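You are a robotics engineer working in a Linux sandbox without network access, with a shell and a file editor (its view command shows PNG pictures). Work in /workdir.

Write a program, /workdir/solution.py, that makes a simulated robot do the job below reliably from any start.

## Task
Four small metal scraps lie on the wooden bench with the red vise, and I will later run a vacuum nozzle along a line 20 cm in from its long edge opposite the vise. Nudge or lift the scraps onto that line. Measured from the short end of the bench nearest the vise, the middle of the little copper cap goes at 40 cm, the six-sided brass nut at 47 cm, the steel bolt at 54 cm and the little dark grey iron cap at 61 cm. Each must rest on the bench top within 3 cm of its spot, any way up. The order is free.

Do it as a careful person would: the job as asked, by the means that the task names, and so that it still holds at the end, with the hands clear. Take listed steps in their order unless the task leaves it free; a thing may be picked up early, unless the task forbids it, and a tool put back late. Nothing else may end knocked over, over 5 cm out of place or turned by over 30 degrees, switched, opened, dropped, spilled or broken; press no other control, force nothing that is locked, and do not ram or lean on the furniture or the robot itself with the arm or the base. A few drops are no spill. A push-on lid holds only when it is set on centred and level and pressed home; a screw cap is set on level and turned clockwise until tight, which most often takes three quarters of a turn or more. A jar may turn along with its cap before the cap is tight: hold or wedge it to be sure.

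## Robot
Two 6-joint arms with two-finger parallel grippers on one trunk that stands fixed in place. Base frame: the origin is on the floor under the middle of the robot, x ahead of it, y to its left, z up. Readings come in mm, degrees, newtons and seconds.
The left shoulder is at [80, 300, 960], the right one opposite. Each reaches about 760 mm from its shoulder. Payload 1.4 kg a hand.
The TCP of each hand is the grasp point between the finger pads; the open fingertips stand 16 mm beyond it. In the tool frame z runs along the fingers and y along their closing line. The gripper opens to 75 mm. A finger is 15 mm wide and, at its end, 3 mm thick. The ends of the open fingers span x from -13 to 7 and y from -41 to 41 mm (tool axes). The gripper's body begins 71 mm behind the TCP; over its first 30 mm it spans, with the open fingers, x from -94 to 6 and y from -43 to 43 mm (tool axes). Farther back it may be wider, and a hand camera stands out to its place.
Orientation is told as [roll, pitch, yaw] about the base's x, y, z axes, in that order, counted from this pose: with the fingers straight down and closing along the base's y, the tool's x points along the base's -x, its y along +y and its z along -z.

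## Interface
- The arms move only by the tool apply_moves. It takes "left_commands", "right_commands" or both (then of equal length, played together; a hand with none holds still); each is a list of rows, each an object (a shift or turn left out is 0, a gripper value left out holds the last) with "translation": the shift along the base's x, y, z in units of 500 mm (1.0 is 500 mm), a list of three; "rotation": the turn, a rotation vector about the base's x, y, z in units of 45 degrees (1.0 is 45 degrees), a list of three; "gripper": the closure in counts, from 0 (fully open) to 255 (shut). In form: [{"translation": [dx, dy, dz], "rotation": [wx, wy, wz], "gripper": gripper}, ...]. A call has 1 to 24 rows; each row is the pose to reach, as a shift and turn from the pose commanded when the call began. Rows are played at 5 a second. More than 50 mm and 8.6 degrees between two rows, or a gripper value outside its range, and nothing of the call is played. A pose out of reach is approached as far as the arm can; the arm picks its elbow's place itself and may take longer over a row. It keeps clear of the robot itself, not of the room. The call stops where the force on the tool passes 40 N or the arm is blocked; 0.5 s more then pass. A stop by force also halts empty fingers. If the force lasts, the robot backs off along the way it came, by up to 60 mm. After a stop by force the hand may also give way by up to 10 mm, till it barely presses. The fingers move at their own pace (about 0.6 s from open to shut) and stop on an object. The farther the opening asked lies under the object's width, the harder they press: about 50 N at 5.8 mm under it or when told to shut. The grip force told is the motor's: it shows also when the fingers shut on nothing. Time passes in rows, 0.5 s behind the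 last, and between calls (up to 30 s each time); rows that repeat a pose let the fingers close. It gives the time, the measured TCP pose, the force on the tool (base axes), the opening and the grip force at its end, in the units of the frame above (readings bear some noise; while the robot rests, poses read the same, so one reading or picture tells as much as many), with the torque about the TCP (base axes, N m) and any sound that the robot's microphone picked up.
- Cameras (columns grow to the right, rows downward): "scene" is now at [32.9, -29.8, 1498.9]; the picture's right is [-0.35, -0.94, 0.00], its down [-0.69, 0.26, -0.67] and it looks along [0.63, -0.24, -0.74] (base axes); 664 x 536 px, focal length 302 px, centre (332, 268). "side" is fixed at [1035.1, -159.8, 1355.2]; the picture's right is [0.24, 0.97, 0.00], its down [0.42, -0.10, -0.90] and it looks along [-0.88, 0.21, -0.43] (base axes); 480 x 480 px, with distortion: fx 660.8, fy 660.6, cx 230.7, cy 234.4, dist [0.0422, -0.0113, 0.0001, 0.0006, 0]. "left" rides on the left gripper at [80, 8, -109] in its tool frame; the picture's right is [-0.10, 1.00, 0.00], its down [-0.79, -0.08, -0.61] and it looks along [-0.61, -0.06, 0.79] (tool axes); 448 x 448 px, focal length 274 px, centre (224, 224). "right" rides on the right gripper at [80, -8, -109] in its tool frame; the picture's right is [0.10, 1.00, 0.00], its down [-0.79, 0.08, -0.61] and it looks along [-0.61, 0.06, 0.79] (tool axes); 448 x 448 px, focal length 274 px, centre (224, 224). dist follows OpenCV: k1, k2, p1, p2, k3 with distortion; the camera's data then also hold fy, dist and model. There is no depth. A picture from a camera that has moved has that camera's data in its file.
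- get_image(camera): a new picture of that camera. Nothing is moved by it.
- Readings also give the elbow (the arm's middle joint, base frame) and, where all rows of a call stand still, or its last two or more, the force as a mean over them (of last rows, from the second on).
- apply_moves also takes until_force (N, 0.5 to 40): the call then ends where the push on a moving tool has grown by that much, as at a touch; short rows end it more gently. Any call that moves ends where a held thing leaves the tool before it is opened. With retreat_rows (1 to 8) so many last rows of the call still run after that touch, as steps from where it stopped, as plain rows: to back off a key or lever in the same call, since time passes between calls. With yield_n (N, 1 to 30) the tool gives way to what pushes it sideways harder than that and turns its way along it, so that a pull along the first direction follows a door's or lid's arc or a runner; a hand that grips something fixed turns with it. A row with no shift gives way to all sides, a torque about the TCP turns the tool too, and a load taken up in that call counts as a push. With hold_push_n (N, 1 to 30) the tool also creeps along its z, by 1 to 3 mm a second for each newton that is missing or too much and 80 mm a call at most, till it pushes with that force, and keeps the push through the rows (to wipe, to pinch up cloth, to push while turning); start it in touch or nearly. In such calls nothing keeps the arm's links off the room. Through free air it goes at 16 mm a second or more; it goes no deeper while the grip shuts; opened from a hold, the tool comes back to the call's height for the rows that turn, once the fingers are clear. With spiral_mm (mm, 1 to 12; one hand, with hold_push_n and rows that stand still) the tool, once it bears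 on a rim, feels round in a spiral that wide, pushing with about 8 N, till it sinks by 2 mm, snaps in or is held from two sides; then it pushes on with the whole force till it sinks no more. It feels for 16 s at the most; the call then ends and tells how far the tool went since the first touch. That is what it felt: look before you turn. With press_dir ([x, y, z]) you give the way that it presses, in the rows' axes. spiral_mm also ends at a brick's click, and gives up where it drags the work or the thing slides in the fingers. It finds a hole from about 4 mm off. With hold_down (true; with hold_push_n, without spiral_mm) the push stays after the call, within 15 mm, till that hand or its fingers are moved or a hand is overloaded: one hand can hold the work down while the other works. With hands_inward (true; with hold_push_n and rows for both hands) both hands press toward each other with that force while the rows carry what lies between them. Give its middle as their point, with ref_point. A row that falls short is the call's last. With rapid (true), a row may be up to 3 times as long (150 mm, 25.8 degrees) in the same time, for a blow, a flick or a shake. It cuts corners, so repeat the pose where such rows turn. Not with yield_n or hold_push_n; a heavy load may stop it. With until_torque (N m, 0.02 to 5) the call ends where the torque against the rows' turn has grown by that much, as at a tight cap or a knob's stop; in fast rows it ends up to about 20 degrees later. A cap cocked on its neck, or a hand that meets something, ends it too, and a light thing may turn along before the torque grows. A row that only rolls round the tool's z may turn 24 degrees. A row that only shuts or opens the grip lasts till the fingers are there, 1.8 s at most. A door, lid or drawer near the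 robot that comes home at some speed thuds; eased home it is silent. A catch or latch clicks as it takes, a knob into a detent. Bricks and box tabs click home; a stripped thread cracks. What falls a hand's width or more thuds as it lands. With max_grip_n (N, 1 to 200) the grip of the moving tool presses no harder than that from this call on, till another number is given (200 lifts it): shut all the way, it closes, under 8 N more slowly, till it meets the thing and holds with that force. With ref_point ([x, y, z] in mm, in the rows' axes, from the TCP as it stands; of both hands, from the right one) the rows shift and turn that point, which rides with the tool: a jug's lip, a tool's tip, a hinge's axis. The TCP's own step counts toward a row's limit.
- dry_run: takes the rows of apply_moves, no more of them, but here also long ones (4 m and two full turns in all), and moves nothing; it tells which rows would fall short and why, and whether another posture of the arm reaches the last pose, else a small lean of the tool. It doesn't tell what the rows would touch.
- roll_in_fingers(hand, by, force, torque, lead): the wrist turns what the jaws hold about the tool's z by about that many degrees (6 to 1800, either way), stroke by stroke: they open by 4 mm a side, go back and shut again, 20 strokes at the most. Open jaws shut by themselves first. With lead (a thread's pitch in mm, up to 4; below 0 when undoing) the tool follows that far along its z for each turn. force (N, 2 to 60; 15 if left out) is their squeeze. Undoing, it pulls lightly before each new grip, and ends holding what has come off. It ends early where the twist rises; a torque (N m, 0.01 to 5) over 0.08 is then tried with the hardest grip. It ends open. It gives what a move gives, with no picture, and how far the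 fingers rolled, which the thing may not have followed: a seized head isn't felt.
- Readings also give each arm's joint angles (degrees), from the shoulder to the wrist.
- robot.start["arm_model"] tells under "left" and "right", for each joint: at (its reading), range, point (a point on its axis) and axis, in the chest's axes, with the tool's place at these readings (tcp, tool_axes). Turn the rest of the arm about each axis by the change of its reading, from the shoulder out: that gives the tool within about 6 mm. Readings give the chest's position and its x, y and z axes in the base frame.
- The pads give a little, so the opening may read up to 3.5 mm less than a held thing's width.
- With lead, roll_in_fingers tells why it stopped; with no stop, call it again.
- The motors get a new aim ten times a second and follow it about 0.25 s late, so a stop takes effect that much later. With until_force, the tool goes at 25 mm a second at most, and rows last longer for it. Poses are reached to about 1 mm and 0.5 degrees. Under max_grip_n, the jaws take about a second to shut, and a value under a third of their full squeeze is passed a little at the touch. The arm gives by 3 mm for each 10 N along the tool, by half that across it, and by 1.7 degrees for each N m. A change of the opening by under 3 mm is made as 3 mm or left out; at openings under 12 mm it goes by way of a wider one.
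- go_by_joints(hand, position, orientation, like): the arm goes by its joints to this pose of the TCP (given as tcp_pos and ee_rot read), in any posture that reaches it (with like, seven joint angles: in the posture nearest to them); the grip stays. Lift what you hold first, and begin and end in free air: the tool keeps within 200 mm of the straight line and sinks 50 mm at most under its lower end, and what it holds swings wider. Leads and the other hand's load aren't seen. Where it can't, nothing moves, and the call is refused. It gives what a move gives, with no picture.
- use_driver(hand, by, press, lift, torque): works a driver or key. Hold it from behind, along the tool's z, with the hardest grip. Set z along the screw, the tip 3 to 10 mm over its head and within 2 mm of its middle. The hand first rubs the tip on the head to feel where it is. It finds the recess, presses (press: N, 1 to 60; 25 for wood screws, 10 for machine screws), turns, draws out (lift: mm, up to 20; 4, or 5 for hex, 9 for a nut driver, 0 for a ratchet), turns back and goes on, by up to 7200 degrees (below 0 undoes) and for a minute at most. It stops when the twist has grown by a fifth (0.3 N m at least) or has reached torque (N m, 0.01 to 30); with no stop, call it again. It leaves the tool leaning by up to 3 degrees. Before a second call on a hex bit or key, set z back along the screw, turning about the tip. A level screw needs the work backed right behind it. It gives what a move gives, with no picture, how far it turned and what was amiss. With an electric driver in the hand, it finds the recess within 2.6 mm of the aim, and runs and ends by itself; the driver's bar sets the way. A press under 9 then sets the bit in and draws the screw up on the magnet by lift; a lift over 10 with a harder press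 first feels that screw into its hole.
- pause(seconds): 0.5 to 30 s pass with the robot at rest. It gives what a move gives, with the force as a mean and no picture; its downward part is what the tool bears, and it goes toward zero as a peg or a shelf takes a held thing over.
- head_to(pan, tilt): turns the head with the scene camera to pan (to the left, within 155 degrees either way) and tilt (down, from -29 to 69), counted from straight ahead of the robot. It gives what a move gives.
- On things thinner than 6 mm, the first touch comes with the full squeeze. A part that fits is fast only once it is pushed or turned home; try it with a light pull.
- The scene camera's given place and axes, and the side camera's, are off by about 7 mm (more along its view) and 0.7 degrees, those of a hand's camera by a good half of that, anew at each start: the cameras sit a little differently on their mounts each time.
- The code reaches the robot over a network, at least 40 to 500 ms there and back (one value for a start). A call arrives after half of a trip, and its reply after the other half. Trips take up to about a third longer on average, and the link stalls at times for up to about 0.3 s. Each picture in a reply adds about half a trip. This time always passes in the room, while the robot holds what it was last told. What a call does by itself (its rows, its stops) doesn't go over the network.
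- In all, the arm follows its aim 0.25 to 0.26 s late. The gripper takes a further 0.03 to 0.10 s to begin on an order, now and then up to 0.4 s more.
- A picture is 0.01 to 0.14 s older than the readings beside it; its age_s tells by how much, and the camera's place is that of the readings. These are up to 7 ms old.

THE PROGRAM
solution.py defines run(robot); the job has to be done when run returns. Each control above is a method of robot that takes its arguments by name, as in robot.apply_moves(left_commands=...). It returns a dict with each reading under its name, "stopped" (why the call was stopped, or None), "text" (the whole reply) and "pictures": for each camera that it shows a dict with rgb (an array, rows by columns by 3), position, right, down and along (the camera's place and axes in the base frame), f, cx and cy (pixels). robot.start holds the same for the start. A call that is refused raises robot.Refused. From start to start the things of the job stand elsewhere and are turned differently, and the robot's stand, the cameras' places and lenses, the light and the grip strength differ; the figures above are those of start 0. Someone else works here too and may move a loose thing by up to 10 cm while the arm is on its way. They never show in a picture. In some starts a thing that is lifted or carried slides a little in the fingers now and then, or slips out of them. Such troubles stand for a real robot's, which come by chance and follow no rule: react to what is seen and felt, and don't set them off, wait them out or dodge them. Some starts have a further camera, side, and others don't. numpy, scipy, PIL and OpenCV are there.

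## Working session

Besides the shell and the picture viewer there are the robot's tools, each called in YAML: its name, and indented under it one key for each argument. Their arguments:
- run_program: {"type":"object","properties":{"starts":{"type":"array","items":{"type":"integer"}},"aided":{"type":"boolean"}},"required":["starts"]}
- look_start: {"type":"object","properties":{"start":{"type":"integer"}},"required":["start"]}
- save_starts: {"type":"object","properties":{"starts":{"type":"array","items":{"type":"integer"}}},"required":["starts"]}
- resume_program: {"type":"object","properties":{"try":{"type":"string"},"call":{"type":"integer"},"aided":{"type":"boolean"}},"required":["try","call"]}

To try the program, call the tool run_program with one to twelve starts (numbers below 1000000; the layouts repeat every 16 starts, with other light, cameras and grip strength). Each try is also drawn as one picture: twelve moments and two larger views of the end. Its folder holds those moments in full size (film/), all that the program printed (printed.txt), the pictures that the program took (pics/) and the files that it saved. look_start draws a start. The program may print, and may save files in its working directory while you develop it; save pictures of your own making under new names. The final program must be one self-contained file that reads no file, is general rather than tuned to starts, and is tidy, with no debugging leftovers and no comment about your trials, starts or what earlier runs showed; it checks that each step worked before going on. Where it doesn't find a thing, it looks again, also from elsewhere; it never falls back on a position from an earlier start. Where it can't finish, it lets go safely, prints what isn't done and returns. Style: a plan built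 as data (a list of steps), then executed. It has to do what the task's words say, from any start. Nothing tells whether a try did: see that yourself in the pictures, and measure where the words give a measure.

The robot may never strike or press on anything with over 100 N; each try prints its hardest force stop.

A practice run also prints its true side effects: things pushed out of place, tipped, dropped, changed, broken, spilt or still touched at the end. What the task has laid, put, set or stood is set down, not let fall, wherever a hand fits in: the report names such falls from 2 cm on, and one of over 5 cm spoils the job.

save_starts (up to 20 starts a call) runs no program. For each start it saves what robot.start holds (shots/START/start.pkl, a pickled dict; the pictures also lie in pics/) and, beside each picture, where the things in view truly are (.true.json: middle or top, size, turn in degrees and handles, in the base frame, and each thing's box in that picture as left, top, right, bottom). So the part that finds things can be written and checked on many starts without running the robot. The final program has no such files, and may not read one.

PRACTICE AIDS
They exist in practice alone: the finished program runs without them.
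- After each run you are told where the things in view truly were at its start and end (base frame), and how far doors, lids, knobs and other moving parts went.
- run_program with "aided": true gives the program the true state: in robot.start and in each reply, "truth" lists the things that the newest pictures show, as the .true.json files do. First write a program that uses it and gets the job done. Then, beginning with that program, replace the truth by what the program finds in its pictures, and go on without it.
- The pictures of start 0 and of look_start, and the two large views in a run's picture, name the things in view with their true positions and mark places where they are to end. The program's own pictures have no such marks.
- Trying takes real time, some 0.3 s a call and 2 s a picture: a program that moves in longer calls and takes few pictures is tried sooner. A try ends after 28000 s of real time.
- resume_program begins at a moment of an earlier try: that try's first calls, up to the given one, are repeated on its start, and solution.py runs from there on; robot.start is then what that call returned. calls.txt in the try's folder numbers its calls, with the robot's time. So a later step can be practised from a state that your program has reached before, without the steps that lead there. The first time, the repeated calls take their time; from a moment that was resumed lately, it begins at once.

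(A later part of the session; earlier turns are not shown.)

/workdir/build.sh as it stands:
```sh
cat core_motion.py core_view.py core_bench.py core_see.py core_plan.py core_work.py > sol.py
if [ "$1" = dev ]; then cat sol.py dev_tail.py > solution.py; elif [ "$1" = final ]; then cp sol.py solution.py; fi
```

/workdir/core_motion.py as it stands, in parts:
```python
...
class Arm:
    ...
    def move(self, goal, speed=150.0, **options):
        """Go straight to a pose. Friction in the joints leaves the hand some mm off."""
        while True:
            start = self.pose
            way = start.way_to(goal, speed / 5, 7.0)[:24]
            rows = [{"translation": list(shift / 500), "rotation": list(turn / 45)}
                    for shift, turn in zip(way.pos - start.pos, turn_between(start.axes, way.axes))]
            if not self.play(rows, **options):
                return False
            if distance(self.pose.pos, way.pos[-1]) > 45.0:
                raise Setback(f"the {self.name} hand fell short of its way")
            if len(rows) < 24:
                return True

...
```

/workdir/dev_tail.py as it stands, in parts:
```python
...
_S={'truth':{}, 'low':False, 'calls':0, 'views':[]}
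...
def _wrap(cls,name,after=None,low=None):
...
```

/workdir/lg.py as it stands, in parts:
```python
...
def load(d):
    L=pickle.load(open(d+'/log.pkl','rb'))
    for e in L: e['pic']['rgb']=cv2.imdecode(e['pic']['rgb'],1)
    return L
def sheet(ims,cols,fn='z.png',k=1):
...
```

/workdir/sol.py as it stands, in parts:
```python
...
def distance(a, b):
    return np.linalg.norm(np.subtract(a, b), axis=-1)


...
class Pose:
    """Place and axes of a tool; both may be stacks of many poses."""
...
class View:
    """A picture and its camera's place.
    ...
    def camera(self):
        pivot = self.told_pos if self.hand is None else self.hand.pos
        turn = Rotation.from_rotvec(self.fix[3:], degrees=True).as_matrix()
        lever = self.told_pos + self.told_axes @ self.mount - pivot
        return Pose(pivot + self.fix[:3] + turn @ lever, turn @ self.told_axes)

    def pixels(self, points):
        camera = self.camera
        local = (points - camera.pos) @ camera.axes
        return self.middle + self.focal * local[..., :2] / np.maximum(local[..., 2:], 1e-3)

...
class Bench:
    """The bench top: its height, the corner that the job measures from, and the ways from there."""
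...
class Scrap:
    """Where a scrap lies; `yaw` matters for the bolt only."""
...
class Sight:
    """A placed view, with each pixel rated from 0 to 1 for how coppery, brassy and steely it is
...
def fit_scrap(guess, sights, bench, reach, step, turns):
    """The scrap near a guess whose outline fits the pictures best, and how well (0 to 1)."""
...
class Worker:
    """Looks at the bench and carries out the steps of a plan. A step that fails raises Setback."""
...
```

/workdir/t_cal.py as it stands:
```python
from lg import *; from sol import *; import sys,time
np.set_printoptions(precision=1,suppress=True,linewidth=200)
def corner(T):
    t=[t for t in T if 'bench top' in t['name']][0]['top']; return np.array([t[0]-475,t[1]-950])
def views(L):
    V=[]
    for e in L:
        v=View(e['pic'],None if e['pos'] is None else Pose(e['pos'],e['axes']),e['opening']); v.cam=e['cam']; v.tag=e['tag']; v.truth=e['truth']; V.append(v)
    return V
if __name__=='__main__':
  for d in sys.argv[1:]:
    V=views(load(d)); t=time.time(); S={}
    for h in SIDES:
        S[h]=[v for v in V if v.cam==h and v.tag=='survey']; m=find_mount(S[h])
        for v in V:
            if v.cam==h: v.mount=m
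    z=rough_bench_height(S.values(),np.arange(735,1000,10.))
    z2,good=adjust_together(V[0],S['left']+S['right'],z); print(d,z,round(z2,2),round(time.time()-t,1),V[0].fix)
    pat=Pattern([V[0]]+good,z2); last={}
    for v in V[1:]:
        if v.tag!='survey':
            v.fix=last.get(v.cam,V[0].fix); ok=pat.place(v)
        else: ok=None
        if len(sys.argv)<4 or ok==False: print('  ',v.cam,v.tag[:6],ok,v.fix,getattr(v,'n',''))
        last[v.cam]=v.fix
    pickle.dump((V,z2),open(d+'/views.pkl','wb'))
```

```bash
cd /workdir && cat t_col.py | head -50; cat lg.py; ls runs/010_start19/pics | head -70; grep -n "head_to" runs/010_start19/calls.txt; sed -n 1,45p runs/010_start19/log.txt | cut -c1-220 | grep -E "fits|stock|STEP"
```

```text
from t_cal import *
# silhouettes of the true scraps, for colour statistics
def true_items(v,b):
    c=corner(v.truth if any('bench top' in t['name'] for t in v.truth) else v.T0); out={}
    for t in v.truth:
        if 'centre' in t and 'size' in t:
            d=np.array(t['centre'][:2])-c; out[t['name']]=(b.corner+d[0]*b.inward+d[1]*b.along,t['yaw']+bearing(b.inward),t['size'])
    return out
NAMES={'copper end cap':COPPER,'flare nut':NUT,'ten millimeter bolt':BOLT,'iron end cap':IRON}
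def loadv(d):
    V,z=pickle.load(open(d+'/views.pkl','rb')); b=pickle.load(open(d+'/bench.pkl','rb'))
    for v in V: v.T0=V[0].truth
    return V,b
if __name__=='__main__':
  ims=[]
  for d in sorted(glob.glob('runs/006_*')):
    V,b=loadv(d)
    for n in NAMES:
        hv=[v for v in V if v.tag==n][0]
        for v in [V[0],[v for v in V if v.cam==hv.cam][1],hv]:
            it=true_items(v,b)
            if n not in it: ims.append(np.zeros((100,100,3),np.uint8)); continue
            P=np.r_[it[n][0],b.z+8]; u=v.pixels(P); k=100/(60*v.focal/distance(P,v.camera.pos))
            ims.append(cv2.warpAffine(v.rgb,np.array([[k,0,50-k*u[0]],[0,k,50-k*u[1]]]),(100,100),flags=cv2.INTER_CUBIC))
  sheet(ims,12,k=1.2)
import pickle,cv2,numpy as np,glob
def load(d):
    L=pickle.load(open(d+'/log.pkl','rb'))
    for e in L: e['pic']['rgb']=cv2.imdecode(e['pic']['rgb'],1)
    return L
def sheet(ims,cols,fn='z.png',k=1):
    h=max(i.shape[0] for i in ims); w=max(i.shape[1] for i in ims); rows=-(-len(ims)//cols)
    o=np.zeros((rows*h,cols*w,3),np.uint8)
    for n,i in enumerate(ims):
        if i.ndim==2: i=np.dstack([i]*3)
        o[n//cols*h:n//cols*h+i.shape[0],n%cols*w:n%cols*w+i.shape[1]]=i
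    if k!=1: o=cv2.resize(o,None,fx=k,fy=k,interpolation=cv2.INTER_AREA if k<1 else cv2.INTER_CUBIC)
    cv2.imwrite(fn,o[:,:,::-1])
000_left.json
000_left.png
000_right.json
000_right.png
000_scene.json
000_scene.png
000_side.json
000_side.png
007_scene.json
007_scene.png
010_left.json
010_left.png
013_left.json
013_left.png
015_left.json
015_left.png
018_left.json
018_left.png
024_right.json
024_right.png
027_right.json
027_right.png
029_right.json
029_right.png
032_right.json
032_right.png
040_left.json
040_left.png
043_left.json
043_left.png
050_left.json
050_left.png
052_left.json
052_left.png
055_left.json
055_left.png
065_scene.json
065_scene.png
068_left.json
068_left.png
071_left.json
071_left.png
077_right.json
077_right.png
079_right.json
079_right.png
085_scene.json
085_scene.png
088_left.json
088_left.png
091_left.json
091_left.png
093_left.json
093_left.png
095_left.json
095_left.png
101_right.json
101_right.png
104_right.json
104_right.png
106_right.json
106_right.png
108_right.json
108_right.png
116_right.json
116_right.png
119_right.json
119_right.png
125_right.json
125_right.png
5:5 10.5 s head_to
50:50 111.5 s head_to
66:66 143.8 s head_to
110:110 232.0 s head_to
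151:151 310.4 s head_to
190:190 385.2 s head_to
STEP raise_hands  t=0
STEP let_go  t=9
  fits {'copper': (0.72, 0), 'brass ': (0.77, 0), 'steel ': (0.6, 0.04), 'iron c': (0.84, 0.07)}
  stock 9 z 902.1 [ 354.6 -497.8] {'iron c': (array([392.9, 209.4]), 185), 'brass ': (array([479.3, -48.2]), 76), 'copper': (array([ 361.4, -179.8]), 208), 'steel ': (array([477.7,  67.3]), 78)}
STEP approach [('left', array([392.9, 209.4]), -15, 25.0, 46.0, 0.0)] t=51
STEP take iron cap t=79
STEP carry  t=88
STEP set_down [('left', array([551.4, 113.2]), -15, 25.0, 46.0, 0.1)] t=97
STEP withdraw  t=102
STEP check  t=110
  fits {'copper': (0, 0.21), 'brass ': (0.58, 0), 'steel ': (0.54, 0.45), 'iron c': (0.7, 0.54)}
  stock 5 z 902.1 [ 354.6 -497.8] {'iron c': (array([551.4, 112.2]), 1), 'brass ': (array([478.7, -48.2]), 76), 'steel ': (array([478.7,  66.9]), 77)}
  fits {'copper': (0.73, 0.01), 'brass ': (0.6, 0), 'steel ': (0.61, 0), 'iron c': (0.77, 0)}
  stock 9 z 901.4 [ 352.  -496.9] {'iron c': (array([552. , 112.1]), 1), 'copper': (array([ 363. , -179.4]), 206), 'steel ': (array([478. ,  67.6]), 78), 'brass ': (array([479.5, -48.9]), 76)}
STEP approach [('right', array([479.3, -48.2]), 30, 35.0, 46.0, 0.5)] t=184
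STEP take brass nut t=202
STEP carry  t=212
STEP set_down [('right', array([552.1, -26.8]), 30, 35.0, 46.0, 0.5)] t=217
```

```bash
cd /workdir && python -c "
from lg import *
P='runs/010_start19/pics/'
ims=[cv2.imread(P+n+'.png')[:,:,::-1] for n in ['065_scene','068_left','071_left','077_right','079_right','027_right']]
sheet(ims,3)
"; cat runs/010_start19/pics/079_right.json | head -30
```

```text
{"position": [210.4, -224.7, 1162.2], "right": [-0.4247, 0.9039, -0.0514], "down": [0.2479, 0.1707, 0.9536], "along": [0.8707, 0.3922, -0.2966], "f": 274.0, "cx": 224.0, "cy": 224.0, "age_s": 0.024}
```

View /workdir/z.png

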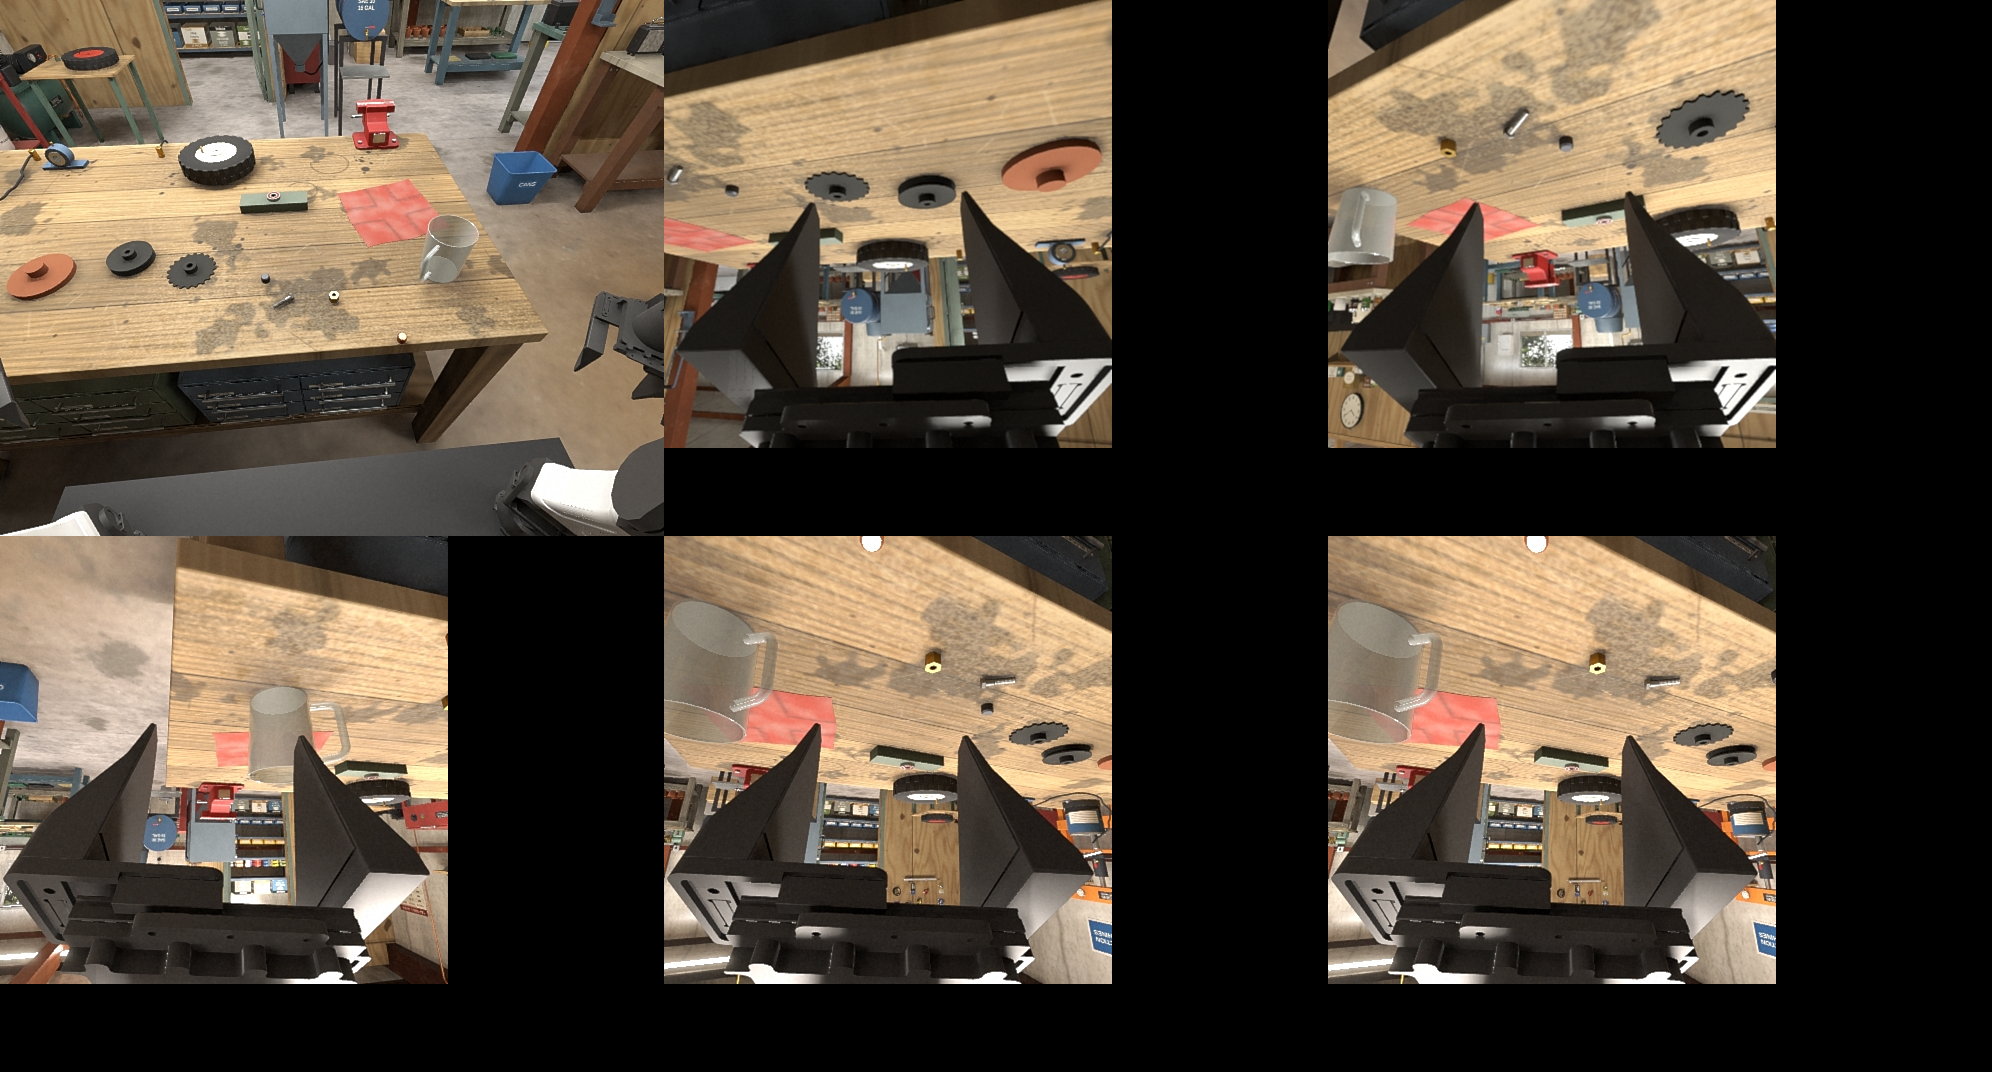

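```bash
cd /workdir && sed -i 's/way.pos\[-1\]) > 45.0/way.pos[-1]) > 70.0/' core_motion.py && cat >> dev_tail.py <<'E'
def _pack(v):
    d=dict(v.__dict__); d['rgb']=cv2.imencode('.png',v.rgb)[1]; d['hand']=v.hand and v.hand.__dict__; return d
def _dump(kind,**k):
    _S['dumps']=_S.get('dumps',0)+1; _pickle.dump(k,open('%s%03d.pkl'%(kind,_S['dumps']),'wb'))
_wrap(Worker,'take_stock',lambda w,r,views: _dump('stock',views=[_pack(v) for v in views],bench=w.bench.__dict__,scraps=[s.__dict__ for s in w.scraps.values()],fix=[a.usual_fix for a in w.arms]))
_lc=Worker.look_closely
def _look(self,view,scrap):
    _dump('close',views=[_pack(view)],bench=self.bench.__dict__,scraps=[scrap.__dict__]); return _lc(self,view,scrap)
Worker.look_closely=_look
E
sh build.sh dev
```

```text
(no output)
```

run_program:
  starts: [16,17,18,20,21,22,23,24,25,28,29,30]

```text
start 16: the program ran to its end; ended at 349 s after 186 calls; force stops 0; side effects: none; picture: runs/012_start16/film.png
truly, at the start (base frame, mm): copper end cap middle [364.0, -187.0, 908.0], turned 150.0 degrees; island bench top top [825.0, 450.0, 900.0], turned 90.0 degrees; flare nut middle [369.0, -137.0, 909.0], turned -32.0 degrees; ten millimeter bolt middle [400.0, 52.0, 908.0], turned 120.0 degrees; iron end cap middle [469.0, 114.0, 908.0], turned -127.0 degrees; oil measuring jug middle [535.0, -302.0, 965.0], turned 130.0 degrees; greasy sprocket middle [600.0, 300.0, 910.0], turned 90.0 degrees; greasy pulley middle [650.0, 460.0, 916.0], turned 90.0 degrees
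truly, at the end (base frame, mm): copper end cap middle [553.0, -95.0, 908.0], turned 135.0 degrees; island bench top top [825.0, 450.0, 900.0], turned 90.0 degrees; flare nut middle [551.0, -25.0, 909.0], turned -30.0 degrees; ten millimeter bolt middle [556.0, 44.0, 908.0], turned 151.0 degrees; iron end cap middle [553.0, 115.0, 908.0], turned -112.0 degrees; oil measuring jug middle [535.0, -302.0, 965.0], turned 130.0 degrees; greasy sprocket middle [600.0, 300.0, 910.0], turned 90.0 degrees
truly, parts that move: idler arm bearing slides from 0 (shut) to 10 (open) mm: 0 at the start, 0 to 0 on the way, 0 at the end; v blocks drawer slides from 0 (shut) to 265 (open) mm: 0 at the start, 0 to 0 on the way, 0 at the end; squares drawer slides from 0 (shut) to 265 (open) mm: 0 at the start, 0 to 0 on the way, 0 at the end
All four scraps lie on their spots.

start 17: the program ran to its end; ended at 315 s after 183 calls; force stops 0; side effects: none; picture: runs/012_start17/film.png
truly, at the start (base frame, mm): copper end cap middle [544.0, -229.0, 908.0], turned -49.0 degrees; island bench top top [875.0, 400.0, 900.0], turned 90.0 degrees; flare nut middle [504.0, -118.0, 909.0], turned 126.0 degrees; ten millimeter bolt middle [619.0, 62.0, 908.0], turned 120.0 degrees; iron end cap middle [524.0, 184.0, 908.0], turned -109.0 degrees; oil measuring jug middle [585.0, -352.0, 965.0], turned 130.0 degrees; greasy sprocket middle [650.0, 250.0, 910.0], turned 90.0 degrees; greasy pulley middle [700.0, 410.0, 916.0], turned 90.0 degrees
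truly, at the end (base frame, mm): copper end cap middle [601.0, -146.0, 908.0], turned -47.0 degrees; island bench top top [875.0, 400.0, 900.0], turned 90.0 degrees; flare nut middle [600.0, -77.0, 909.0], turned 136.0 degrees; ten millimeter bolt middle [599.0, -7.0, 908.0], turned 153.0 degrees; iron end cap middle [600.0, 62.0, 908.0], turned -123.0 degrees; oil measuring jug middle [585.0, -352.0, 965.0], turned 130.0 degrees
truly, parts that move: squares drawer slides from 0 (shut) to 265 (open) mm: 0 at the start, 0 to 0 on the way, 0 at the end; idler arm bearing slides from 0 (shut) to 10 (open) mm: 0 at the start, 0 to 0 on the way, 0 at the end; v blocks drawer slides from 0 (shut) to 265 (open) mm: 0 at the start, 0 to 0 on the way, 0 at the end
All four scraps lie on their spots.

start 18: the program ran to its end; ended at 361 s after 218 calls; force stops 0; side effects: none; picture: runs/012_start18/film.png
truly, at the start (base frame, mm): copper end cap middle [377.0, -115.0, 908.0], turned 127.0 degrees; island bench top top [825.0, 450.0, 900.0], turned 90.0 degrees; flare nut middle [411.0, 69.0, 909.0], turned -50.0 degrees; ten millimeter bolt middle [524.0, 131.0, 908.0], turned 120.0 degrees; iron end cap middle [500.0, 228.0, 908.0], turned -148.0 degrees; oil measuring jug middle [535.0, -302.0, 965.0], turned 130.0 degrees; greasy sprocket middle [600.0, 300.0, 910.0], turned 90.0 degrees; greasy pulley middle [650.0, 460.0, 916.0], turned 90.0 degrees
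truly, at the end (base frame, mm): copper end cap middle [549.0, -100.0, 908.0], turned 141.0 degrees; island bench top top [825.0, 450.0, 900.0], turned 90.0 degrees; flare nut middle [548.0, -31.0, 909.0], turned -65.0 degrees; ten millimeter bolt middle [549.0, 38.0, 908.0], turned 151.0 degrees; iron end cap middle [547.0, 105.0, 908.0], turned -165.0 degrees; oil measuring jug middle [535.0, -302.0, 965.0], turned 130.0 degrees; greasy sprocket middle [600.0, 300.0, 910.0], turned 90.0 degrees
truly, parts that move: idler arm bearing slides from 0 (shut) to 10 (open) mm: 0 at the start, 0 to 0 on the way, 0 at the end; squares drawer slides from 0 (shut) to 265 (open) mm: 0 at the start, 0 to 0 on the way, 0 at the end; v blocks drawer slides from 0 (shut) to 265 (open) mm: 0 at the start, 0 to 0 on the way, 0 at the end
Setback in the step 'take': the copper cap is no longer where it was.
All four scraps lie on their spots.

start 20: the program ran to its end; ended at 304 s after 186 calls; force stops 0; side effects: none; picture: runs/012_start20/film.png
truly, at the start (base frame, mm): copper end cap middle [482.0, -59.0, 908.0], turned 5.0 degrees; island bench top top [875.0, 500.0, 900.0], turned 90.0 degrees; flare nut middle [543.0, 92.0, 909.0], turned 98.0 degrees; ten millimeter bolt middle [470.0, 111.0, 908.0], turned 120.0 degrees; iron end cap middle [424.0, 223.0, 908.0], turned -100.0 degrees; oil measuring jug middle [585.0, -252.0, 965.0], turned 130.0 degrees; greasy sprocket middle [650.0, 350.0, 910.0], turned 90.0 degrees; greasy pulley middle [700.0, 510.0, 916.0], turned 90.0 degrees
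truly, at the end (base frame, mm): copper end cap middle [605.0, -44.0, 908.0], turned 5.0 degrees; island bench top top [875.0, 500.0, 900.0], turned 90.0 degrees; flare nut middle [597.0, 28.0, 909.0], turned 79.0 degrees; ten millimeter bolt middle [606.0, 95.0, 908.0], turned 166.0 degrees; iron end cap middle [604.0, 165.0, 908.0], turned -104.0 degrees; oil measuring jug middle [585.0, -252.0, 965.0], turned 130.0 degrees
truly, parts that move: idler arm bearing slides from 0 (shut) to 10 (open) mm: 0 at the start, 0 to 0 on the way, 0 at the end; v blocks drawer slides from 0 (shut) to 265 (open) mm: 0 at the start, 0 to 0 on the way, 0 at the end; squares drawer slides from 0 (shut) to 265 (open) mm: 0 at the start, 0 to 0 on the way, 0 at the end
All four scraps lie on their spots.

start 21: the program ran to its end; ended at 422 s after 218 calls; force stops 0; side effects: none; picture: runs/012_start21/film.png
truly, at the start (base frame, mm): copper end cap middle [454.0, -79.0, 908.0], turned -94.0 degrees; island bench top top [875.0, 450.0, 900.0], turned 90.0 degrees; flare nut middle [434.0, -38.0, 909.0], turned -80.0 degrees; ten millimeter bolt middle [460.0, 166.0, 908.0], turned 120.0 degrees; iron end cap middle [504.0, 267.0, 908.0], turned 4.0 degrees; oil measuring jug middle [585.0, -302.0, 965.0], turned 130.0 degrees; greasy sprocket middle [650.0, 300.0, 910.0], turned 90.0 degrees; greasy pulley middle [700.0, 460.0, 916.0], turned 90.0 degrees
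truly, at the end (base frame, mm): copper end cap middle [605.0, -95.0, 908.0], turned -108.0 degrees; island bench top top [875.0, 450.0, 900.0], turned 90.0 degrees; flare nut middle [599.0, -22.0, 909.0], turned -49.0 degrees; ten millimeter bolt middle [606.0, 45.0, 908.0], turned 151.0 degrees; iron end cap middle [602.0, 118.0, 908.0], turned -12.0 degrees; oil measuring jug middle [585.0, -302.0, 965.0], turned 130.0 degrees
truly, parts that move: idler arm bearing slides from 0 (shut) to 10 (open) mm: 0 at the start, 0 to 0 on the way, 0 at the end; v blocks drawer slides from 0 (shut) to 265 (open) mm: 0 at the start, 0 to 0 on the way, 0 at the end; squares drawer slides from 0 (shut) to 265 (open) mm: 0 at the start, 0 to 0 on the way, 0 at the end
Setback in the step 'take': the brass nut is no longer where it was.
All four scraps lie on their spots.

start 22: the program ran to its end; ended at 352 s after 213 calls; force stops 0; side effects: none; picture: runs/012_start22/film.png
truly, at the start (base frame, mm): copper end cap middle [431.0, -104.0, 908.0], turned 82.0 degrees; island bench top top [825.0, 450.0, 900.0], turned 90.0 degrees; flare nut middle [443.0, 2.0, 909.0], turned -7.0 degrees; ten millimeter bolt middle [387.0, 126.0, 908.0], turned 120.0 degrees; iron end cap middle [429.0, 251.0, 908.0], turned -112.0 degrees; oil measuring jug middle [535.0, -302.0, 965.0], turned 130.0 degrees; greasy sprocket middle [600.0, 300.0, 910.0], turned 90.0 degrees; greasy pulley middle [650.0, 460.0, 916.0], turned 90.0 degrees
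truly, at the end (base frame, mm): copper end cap middle [554.0, -101.0, 908.0], turned 67.0 degrees; island bench top top [825.0, 450.0, 900.0], turned 90.0 degrees; flare nut middle [551.0, -31.0, 909.0], turned -28.0 degrees; ten millimeter bolt middle [551.0, 42.0, 908.0], turned 152.0 degrees; iron end cap middle [552.0, 109.0, 908.0], turned -111.0 degrees; oil measuring jug middle [535.0, -302.0, 965.0], turned 130.0 degrees
truly, parts that move: idler arm bearing slides from 0 (shut) to 10 (open) mm: 0 at the start, 0 to 0 on the way, 0 at the end; squares drawer slides from 0 (shut) to 265 (open) mm: 0 at the start, 0 to 0 on the way, 0 at the end; v blocks drawer slides from 0 (shut) to 265 (open) mm: 0 at the start, 0 to 0 on the way, 0 at the end
Setback in the step 'take': the steel bolt is no longer where it was.
All four scraps lie on their spots.

start 23: the program ran to its end; ended at 298 s after 192 calls; force stops 0; side effects: none; picture: runs/012_start23/film.png
truly, at the start (base frame, mm): copper end cap middle [387.0, -145.0, 908.0], turned 48.0 degrees; island bench top top [825.0, 400.0, 900.0], turned 90.0 degrees; flare nut middle [522.0, 0.0, 909.0], turned 132.0 degrees; ten millimeter bolt middle [427.0, 21.0, 908.0], turned 120.0 degrees; iron end cap middle [593.0, 131.0, 908.0], turned -166.0 degrees; oil measuring jug middle [535.0, -352.0, 965.0], turned 130.0 degrees; greasy sprocket middle [600.0, 250.0, 910.0], turned 90.0 degrees; greasy pulley middle [650.0, 410.0, 916.0], turned 90.0 degrees
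truly, at the end (base frame, mm): copper end cap middle [551.0, -148.0, 908.0], turned 33.0 degrees; island bench top top [825.0, 400.0, 900.0], turned 90.0 degrees; flare nut middle [546.0, -82.0, 909.0], turned 154.0 degrees; ten millimeter bolt middle [548.0, -6.0, 908.0], turned 150.0 degrees; iron end cap middle [551.0, 60.0, 908.0], turned 179.0 degrees; oil measuring jug middle [535.0, -352.0, 965.0], turned 130.0 degrees
truly, parts that move: idler arm bearing slides from 0 (shut) to 10 (open) mm: 0 at the start, 0 to 0 on the way, 0 at the end; squares drawer slides from 0 (shut) to 265 (open) mm: 0 at the start, 0 to 0 on the way, 0 at the end; v blocks drawer slides from 0 (shut) to 265 (open) mm: 0 at the start, 0 to 0 on the way, 0 at the end
All four scraps lie on their spots.

start 24: the program ran to its end; ended at 342 s after 186 calls; force stops 0; side effects: none; picture: runs/012_start24/film.png
truly, at the start (base frame, mm): copper end cap middle [519.0, -77.0, 908.0], turned 130.0 degrees; island bench top top [875.0, 500.0, 900.0], turned 90.0 degrees; flare nut middle [414.0, -7.0, 909.0], turned -101.0 degrees; ten millimeter bolt middle [441.0, 101.0, 908.0], turned 120.0 degrees; iron end cap middle [477.0, 252.0, 908.0], turned 33.0 degrees; oil measuring jug middle [585.0, -252.0, 965.0], turned 130.0 degrees; greasy sprocket middle [650.0, 350.0, 910.0], turned 90.0 degrees; greasy pulley middle [700.0, 510.0, 916.0], turned 90.0 degrees
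truly, at the end (base frame, mm): copper end cap middle [604.0, -45.0, 908.0], turned 130.0 degrees; island bench top top [875.0, 500.0, 900.0], turned 90.0 degrees; flare nut middle [601.0, 27.0, 909.0], turned -88.0 degrees; ten millimeter bolt middle [602.0, 96.0, 908.0], turned 166.0 degrees; iron end cap middle [604.0, 164.0, 908.0], turned 17.0 degrees; oil measuring jug middle [585.0, -252.0, 965.0], turned 130.0 degrees
truly, parts that move: idler arm bearing slides from 0 (shut) to 10 (open) mm: 0 at the start, 0 to 0 on the way, 0 at the end; v blocks drawer slides from 0 (shut) to 265 (open) mm: 0 at the start, 0 to 0 on the way, 0 at the end; squares drawer slides from 0 (shut) to 265 (open) mm: 0 at the start, 0 to 0 on the way, 0 at the end
All four scraps lie on their spots.

start 25: the program ran to its end; ended at 315 s after 195 calls; force stops 0; side effects: none; picture: runs/012_start25/film.png
truly, at the start (base frame, mm): copper end cap middle [409.0, -157.0, 908.0], turned 177.0 degrees; island bench top top [825.0, 400.0, 900.0], turned 90.0 degrees; flare nut middle [428.0, -80.0, 909.0], turned 79.0 degrees; ten millimeter bolt middle [433.0, 30.0, 908.0], turned 120.0 degrees; iron end cap middle [442.0, 167.0, 908.0], turned -99.0 degrees; oil measuring jug middle [535.0, -352.0, 965.0], turned 130.0 degrees; greasy sprocket middle [600.0, 250.0, 910.0], turned 90.0 degrees; greasy pulley middle [650.0, 410.0, 916.0], turned 90.0 degrees
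truly, at the end (base frame, mm): copper end cap middle [552.0, -151.0, 908.0], turned 177.0 degrees; island bench top top [825.0, 400.0, 900.0], turned 90.0 degrees; flare nut middle [549.0, -82.0, 909.0], turned 86.0 degrees; ten millimeter bolt middle [549.0, -12.0, 908.0], turned 151.0 degrees; iron end cap middle [551.0, 57.0, 908.0], turned -117.0 degrees; oil measuring jug middle [535.0, -352.0, 965.0], turned 130.0 degrees
truly, parts that move: idler arm bearing slides from 0 (shut) to 10 (open) mm: 0 at the start, 0 to 0 on the way, 0 at the end; squares drawer slides from 0 (shut) to 265 (open) mm: 0 at the start, 0 to 0 on the way, 0 at the end; v blocks drawer slides from 0 (shut) to 265 (open) mm: 0 at the start, 0 to 0 on the way, 0 at the end
All four scraps lie on their spots.

start 28: the program ran to its end; ended at 339 s after 203 calls; force stops 0; side effects: none; picture: runs/012_start28/film.png
truly, at the start (base frame, mm): copper end cap middle [395.0, -162.0, 908.0], turned -77.0 degrees; island bench top top [825.0, 400.0, 900.0], turned 90.0 degrees; flare nut middle [532.0, -2.0, 909.0], turned -10.0 degrees; ten millimeter bolt middle [433.0, 56.0, 908.0], turned 120.0 degrees; iron end cap middle [400.0, 215.0, 908.0], turned 153.0 degrees; oil measuring jug middle [535.0, -352.0, 965.0], turned 130.0 degrees; greasy sprocket middle [600.0, 250.0, 910.0], turned 90.0 degrees; greasy pulley middle [650.0, 410.0, 916.0], turned 90.0 degrees; rusty hand wheel middle [610.0, 610.0, 920.0], turned 90.0 degrees
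truly, at the end (base frame, mm): copper end cap middle [555.0, -143.0, 908.0], turned -93.0 degrees; island bench top top [825.0, 400.0, 900.0], turned 90.0 degrees; flare nut middle [551.0, -72.0, 909.0], turned -53.0 degrees; ten millimeter bolt middle [556.0, -4.0, 908.0], turned 151.0 degrees; iron end cap middle [554.0, 70.0, 908.0], turned 139.0 degrees; oil measuring jug middle [535.0, -352.0, 965.0], turned 130.0 degrees
truly, parts that move: idler arm bearing slides from 0 (shut) to 10 (open) mm: 0 at the start, 0 to 0 on the way, 0 at the end; squares drawer slides from 0 (shut) to 265 (open) mm: 0 at the start, 0 to 0 on the way, 0 at the end; v blocks drawer slides from 0 (shut) to 265 (open) mm: 0 at the start, 0 to 0 on the way, 0 at the end
Setback in the step 'take': the brass nut is no longer where it was.
All four scraps lie on their spots.

start 29: the program ran to its end; ended at 330 s after 230 calls; force stops 0; side effects: none; picture: runs/012_start29/film.png
truly, at the start (base frame, mm): copper end cap middle [419.0, 10.0, 908.0], turned 0.0 degrees; island bench top top [825.0, 500.0, 900.0], turned 90.0 degrees; flare nut middle [377.0, 84.0, 909.0], turned -6.0 degrees; ten millimeter bolt middle [378.0, 184.0, 908.0], turned 120.0 degrees; iron end cap middle [389.0, 265.0, 908.0], turned 162.0 degrees; oil measuring jug middle [535.0, -252.0, 965.0], turned 130.0 degrees; greasy sprocket middle [600.0, 350.0, 910.0], turned 90.0 degrees; greasy pulley middle [650.0, 510.0, 916.0], turned 90.0 degrees
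truly, at the end (base frame, mm): copper end cap middle [551.0, -53.0, 908.0], turned -14.0 degrees; island bench top top [825.0, 500.0, 900.0], turned 90.0 degrees; flare nut middle [548.0, 17.0, 909.0], turned -7.0 degrees; ten millimeter bolt middle [545.0, 88.0, 908.0], turned 147.0 degrees; iron end cap middle [548.0, 154.0, 908.0], turned 146.0 degrees; oil measuring jug middle [535.0, -252.0, 965.0], turned 130.0 degrees; greasy sprocket middle [600.0, 350.0, 910.0], turned 90.0 degrees
truly, parts that move: idler arm bearing slides from 0 (shut) to 10 (open) mm: 0 at the start, 0 to 0 on the way, 0 at the end; v blocks drawer slides from 0 (shut) to 265 (open) mm: 0 at the start, 0 to 0 on the way, 0 at the end; squares drawer slides from 0 (shut) to 265 (open) mm: 0 at the start, 0 to 0 on the way, 0 at the end
All four scraps lie on their spots.

start 30: the program ran to its end; ended at 353 s after 187 calls; force stops 0; side effects: none; picture: runs/012_start30/film.png
truly, at the start (base frame, mm): copper end cap middle [419.0, -238.0, 908.0], turned 122.0 degrees; island bench top top [875.0, 450.0, 900.0], turned 90.0 degrees; flare nut middle [505.0, -78.0, 909.0], turned 44.0 degrees; ten millimeter bolt middle [456.0, 18.0, 908.0], turned 120.0 degrees; iron end cap middle [417.0, 164.0, 908.0], turned -144.0 degrees; oil measuring jug middle [585.0, -302.0, 965.0], turned 130.0 degrees; greasy sprocket middle [650.0, 300.0, 910.0], turned 90.0 degrees; greasy pulley middle [700.0, 460.0, 916.0], turned 90.0 degrees
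truly, at the end (base frame, mm): copper end cap middle [602.0, -94.0, 908.0], turned 122.0 degrees; island bench top top [875.0, 450.0, 900.0], turned 90.0 degrees; flare nut middle [595.0, -28.0, 909.0], turned 31.0 degrees; ten millimeter bolt middle [600.0, 46.0, 908.0], turned 151.0 degrees; iron end cap middle [600.0, 114.0, 908.0], turned -144.0 degrees; oil measuring jug middle [585.0, -302.0, 965.0], turned 130.0 degrees
truly, parts that move: idler arm bearing slides from 0 (shut) to 10 (open) mm: 0 at the start, 0 to 0 on the way, 0 at the end; v blocks drawer slides from 0 (shut) to 265 (open) mm: 0 at the start, 0 to 0 on the way, 0 at the end; squares drawer slides from 0 (shut) to 265 (open) mm: 0 at the start, 0 to 0 on the way, 0 at the end
All four scraps lie on their spots.
```

```bash
cd /workdir && for s in 18 21 22 28; do echo == $s; grep -B7 -A4 "Setback" runs/012_start$s/log.txt | cut -c1-230; done; echo; grep -E "False|REACH|stopped|touch|force" runs/012_*/log.txt | cut -c1-200 | head -30
```

```text
== 18
  stock 9 z 896.1 [ 352.  -500.7] {'brass ': (array([414. ,  70.3]), 171), 'iron c': (array([504. , 231.3]), 131), 'copper': (array([ 379. , -115.7]), 174), 'steel ': (array([525.5, 131.8]), 96)}
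  mounts [array([-1.7, -4.2,  1.2]), array([ 2.7, -2.3,  0.4])]
STEP approach [('right', array([ 379. , -115.7]), 30, 30.0, 46.0, 0.3)] t=41
    opening 46.0 46.4 0.0 [-1.2  0.1 -1.6]
STEP take copper cap t=63
    fix [-2.8 -2.3  1.1  1.3 -0.4 -2.5] True 268 tip h 62.0
    last fit 0.00
Setback in the step 'take': the copper cap is no longer where it was.
STEP let_go  t=63
STEP withdraw  t=63
  fits {'copper': (0.72, 0), 'brass ': (0.8, 0), 'steel ': (0.62, 0), 'iron c': (0.79, 0)}
  stock 5 z 896.1 [ 352.  -500.7] {'iron c': (array([504. , 231.3]), 131), 'brass ': (array([413.5,  70.3]), 171), 'copper': (array([ 400. , -176.7]), 170), 'steel ': (array([526.5, 130.8]), 95)}
== 21
  fits {'copper': (0.73, 0), 'brass ': (0.67, 0), 'steel ': (0.6, 0.02), 'iron c': (0.71, 0)}
  stock 5 z 903.8 [ 400.  -494.2] {'iron c': (array([600. , 115.8]), 0), 'copper': (array([452. , -79.2]), 149), 'brass ': (array([433.5, -37.7]), 167), 'steel ': (array([457.5, 161.8]), 184)}
STEP approach [('left', array([432.5, -38.2]), -45, 45.0, 46.0, 1.1)] t=133
    opening 46.0 47.7 0.1 [-0.8 -0.9 -0.9]
STEP take brass nut t=145
    fix [ 3.8 10.3 -9.1  3.3  1.9  0.6] True 341 tip h 52.6
    last fit 0.34
Setback in the step 'take': the brass nut is no longer where it was.
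STEP let_go  t=145
STEP withdraw  t=145
  fits {'copper': (0.72, 0), 'brass ': (0.66, 0), 'steel ': (0.61, 0), 'iron c': (0.72, 0)}
  stock 5 z 903.8 [ 400.  -494.2] {'iron c': (array([600. , 115.8]), 0), 'copper': (array([452. , -79.2]), 149), 'brass ': (array([432.5, -37.7]), 168), 'steel ': (array([457.5, 162.3]), 184)}
== 22
  fits {'copper': (0.65, 0), 'brass ': (0.73, 0), 'steel ': (0.51, 0.0), 'iron c': (0.72, 0)}
  stock 5 z 895.8 [ 356.  -499.3] {'iron c': (array([557. , 108.7]), 2), 'brass ': (array([555.5, -32.3]), 3), 'copper': (array([ 557.5, -101.3]), 2), 'steel ': (array([390.5, 121.7]), 184)}
STEP approach [('left', array([390.5, 121.7]), -63, 35.0, 46.0, 1.2)] t=245
    opening 46.0 45.0 0.1 [-0.5 -1.2 -1. ]
STEP take steel bolt t=257
    fix [ 3.  -1.5  2.9  0.2 -3.9 -1.4] True 178 tip h 59.9
    last fit 0.00
Setback in the step 'take': the steel bolt is no longer where it was.
STEP let_go  t=257
STEP withdraw  t=257
  fits {'copper': (0.64, 0), 'brass ': (0.71, 0), 'steel ': (0.55, 0.01), 'iron c': (0.71, 0)}
  stock 5 z 895.8 [ 356.  -499.3] {'iron c': (array([556. , 108.7]), 2), 'brass ': (array([554.5, -32.3]), 3), 'copper': (array([ 556.5, -102.3]), 3), 'steel ': (array([390.5,  40.7]), 165)}
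== 28
  fits {'copper': (0.66, 0), 'brass ': (0.7, 0), 'steel ': (0.53, 0), 'iron c': (0.86, 0)}
  stock 5 z 903.5 [ 352.  -540.7] {'iron c': (array([400. , 212.8]), 209), 'brass ': (array([532.5,  -2.7]), 71), 'copper': (array([ 554.5, -142.7]), 3), 'steel ': (array([432.5,  52.3]), 131)}
STEP approach [('right', array([532.5,  -2.7]), 30, 35.0, 46.0, 0.5)] t=111
    opening 46.0 47.9 0.1 [ 0.2 -1.5  0. ]
STEP take brass nut t=123
    fix [-0.8 -2.   1.9 -1.5 -0.7 -0.2] True 283 tip h 63.1
    last fit 0.00
Setback in the step 'take': the brass nut is no longer where it was.
STEP let_go  t=123
STEP withdraw  t=123
  fits {'copper': (0.65, 0), 'brass ': (0.77, 0), 'steel ': (0.55, 0), 'iron c': (0.87, 0)}
  stock 5 z 903.5 [ 352.  -540.7] {'iron c': (array([400. , 212.8]), 209), 'brass ': (array([476. ,  -4.7]), 101), 'copper': (array([ 554.5, -142.2]), 3), 'steel ': (array([432.5,  53.3]), 131)}
```

```bash
cd /workdir && grep -h "fits" runs/012_*/log.txt | python -c "
import sys,ast,numpy as np
R=[ast.literal_eval(l.strip()[5:]) for l in sys.stdin]
for k in R[0]:
    a=np.array([r[k] for r in R]); print(k, np.sort(a[:,0])[:6], np.sort(a[:,1])[-6:])
"; grep -h "close " runs/012_*/log.txt | awk '{print $2,$NF}' | sort -k2 | head -12; grep -h lowered runs/012_*/log.txt | sort -k2 -n | tail -8; grep -c "stock 9" runs/012_*/log.txt; grep -h "stock" runs/012_*/log.txt | awk '{print $2}' | sort | uniq -c;  grep -h "opening 0" runs/012_*/log.txt | awk '{print $4}' | sort -n | sed -n '1,5p;$p'
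```

```text
copper [0.52 0.53 0.53 0.54 0.54 0.55] [0.06 0.06 0.06 0.07 0.07 0.09]
brass  [0.42 0.46 0.5  0.5  0.54 0.56] [0. 0. 0. 0. 0. 0.]
steel  [0.39 0.4  0.41 0.43 0.44 0.44] [0.03 0.03 0.04 0.04 0.09 0.1 ]
iron c [0.59 0.59 0.59 0.6  0.62 0.62] [0.   0.   0.01 0.02 0.03 0.15]
brass 0.54
brass 0.55
brass 0.57
brass 0.69
steel 0.71
steel 0.72
brass 0.73
steel 0.73
steel 0.74
copper 0.75
copper 0.75
steel 0.75
    lowered 2.2 xy err [ 0.8 -0.4]
    lowered 2.2 xy err [ 0.9 -0.3]
    lowered 2.2 xy err [-0.   1.2]
    lowered 2.2 xy err [-0.3  0.3]
    lowered 2.2 xy err [-0.8  0.2]
    lowered 2.2 xy err [0.4 0. ]
    lowered 2.2 xy err [1.8 0.7]
    lowered 7.6 xy err [ 1.8 -1. ]
runs/012_start16/log.txt:1
runs/012_start17/log.txt:1
runs/012_start18/log.txt:1
runs/012_start20/log.txt:1
runs/012_start21/log.txt:1
runs/012_start22/log.txt:1
runs/012_start23/log.txt:1
runs/012_start24/log.txt:1
runs/012_start25/log.txt:1
runs/012_start28/log.txt:1
runs/012_start29/log.txt:1
runs/012_start30/log.txt:1
     52 5
     12 9
9.1
9.9
10.1
10.1
10.7
39.3
```

```bash
cd /workdir && cat > t_rep.py <<'E'
import pickle,glob,sys,cv2,numpy as np
from lg import sheet
import importlib,sol
from sol import *
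np.set_printoptions(precision=2,suppress=True,linewidth=200)
def unpack(fn):
    D=pickle.load(open(fn,'rb')); V=[]
    for d in D['views']:
        v=View.__new__(View); v.__dict__.update(d); v.rgb=cv2.imdecode(d['rgb'],1); v.hand=d['hand'] and Pose(**d['hand']); V.append(v)
    return V,Bench(**D['bench']),[Scrap(**s) for s in D['scraps']],D
def crop(v,img,xy,z,size=90,px=200):
    P=np.r_[xy,z+8]; u=v.pixels(P); k=px/(size*v.focal/distance(P,v.camera.pos))
    return cv2.warpAffine(img,np.array([[k,0,px/2-k*u[0]],[0,k,px/2-k*u[1]]]),(px,px),flags=cv2.INTER_CUBIC)
E
cat > t_close.py <<'E'
from t_rep import *
R=[]
for fn in sorted(glob.glob('runs/01[2-9]_*/close*.pkl')):
    (v,),b,(s,),_=unpack(fn); S=Sight(v,b)
    f,r=fit_scrap(s,[S],b,15.0,1.5,np.arange(-20.0,21.0,5.0)); R.append((f,fn,s,r,v,S,b))
R.sort(key=lambda r:r[0]); ims=[]
for f,fn,s,r,v,S,b in R[:12]:
    print('%.2f'%f,fn,s.name,r.xy-s.xy)
    ims+=[crop(v,v.rgb,s.xy,b.z),crop(v,(S.ratings[...,:3]*255).astype(np.uint8),s.xy,b.z)]
sheet(ims,6)
E
python t_close.py
```

```text
0.00 runs/012_start18/close002.pkl copper cap [-15.   0.]
0.00 runs/012_start28/close005.pkl brass nut [-15.   0.]
0.00 runs/012_start22/close011.pkl steel bolt [13.5  4.5]
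0.34 runs/012_start21/close005.pkl brass nut [-3.  0.]
0.54 runs/012_start21/close011.pkl brass nut [-1.5  1.5]
0.55 runs/012_start21/close010.pkl brass nut [-1.5  3. ]
0.57 runs/012_start23/close009.pkl brass nut [0. 0.]
0.69 runs/012_start28/close011.pkl brass nut [-4.5 -6. ]
0.71 runs/012_start28/close014.pkl steel bolt [0. 0.]
0.72 runs/012_start28/close013.pkl steel bolt [0. 3.]
0.73 runs/012_start22/close005.pkl brass nut [0. 0.]
0.73 runs/012_start29/close011.pkl steel bolt [ 4.5 -4.5]
```

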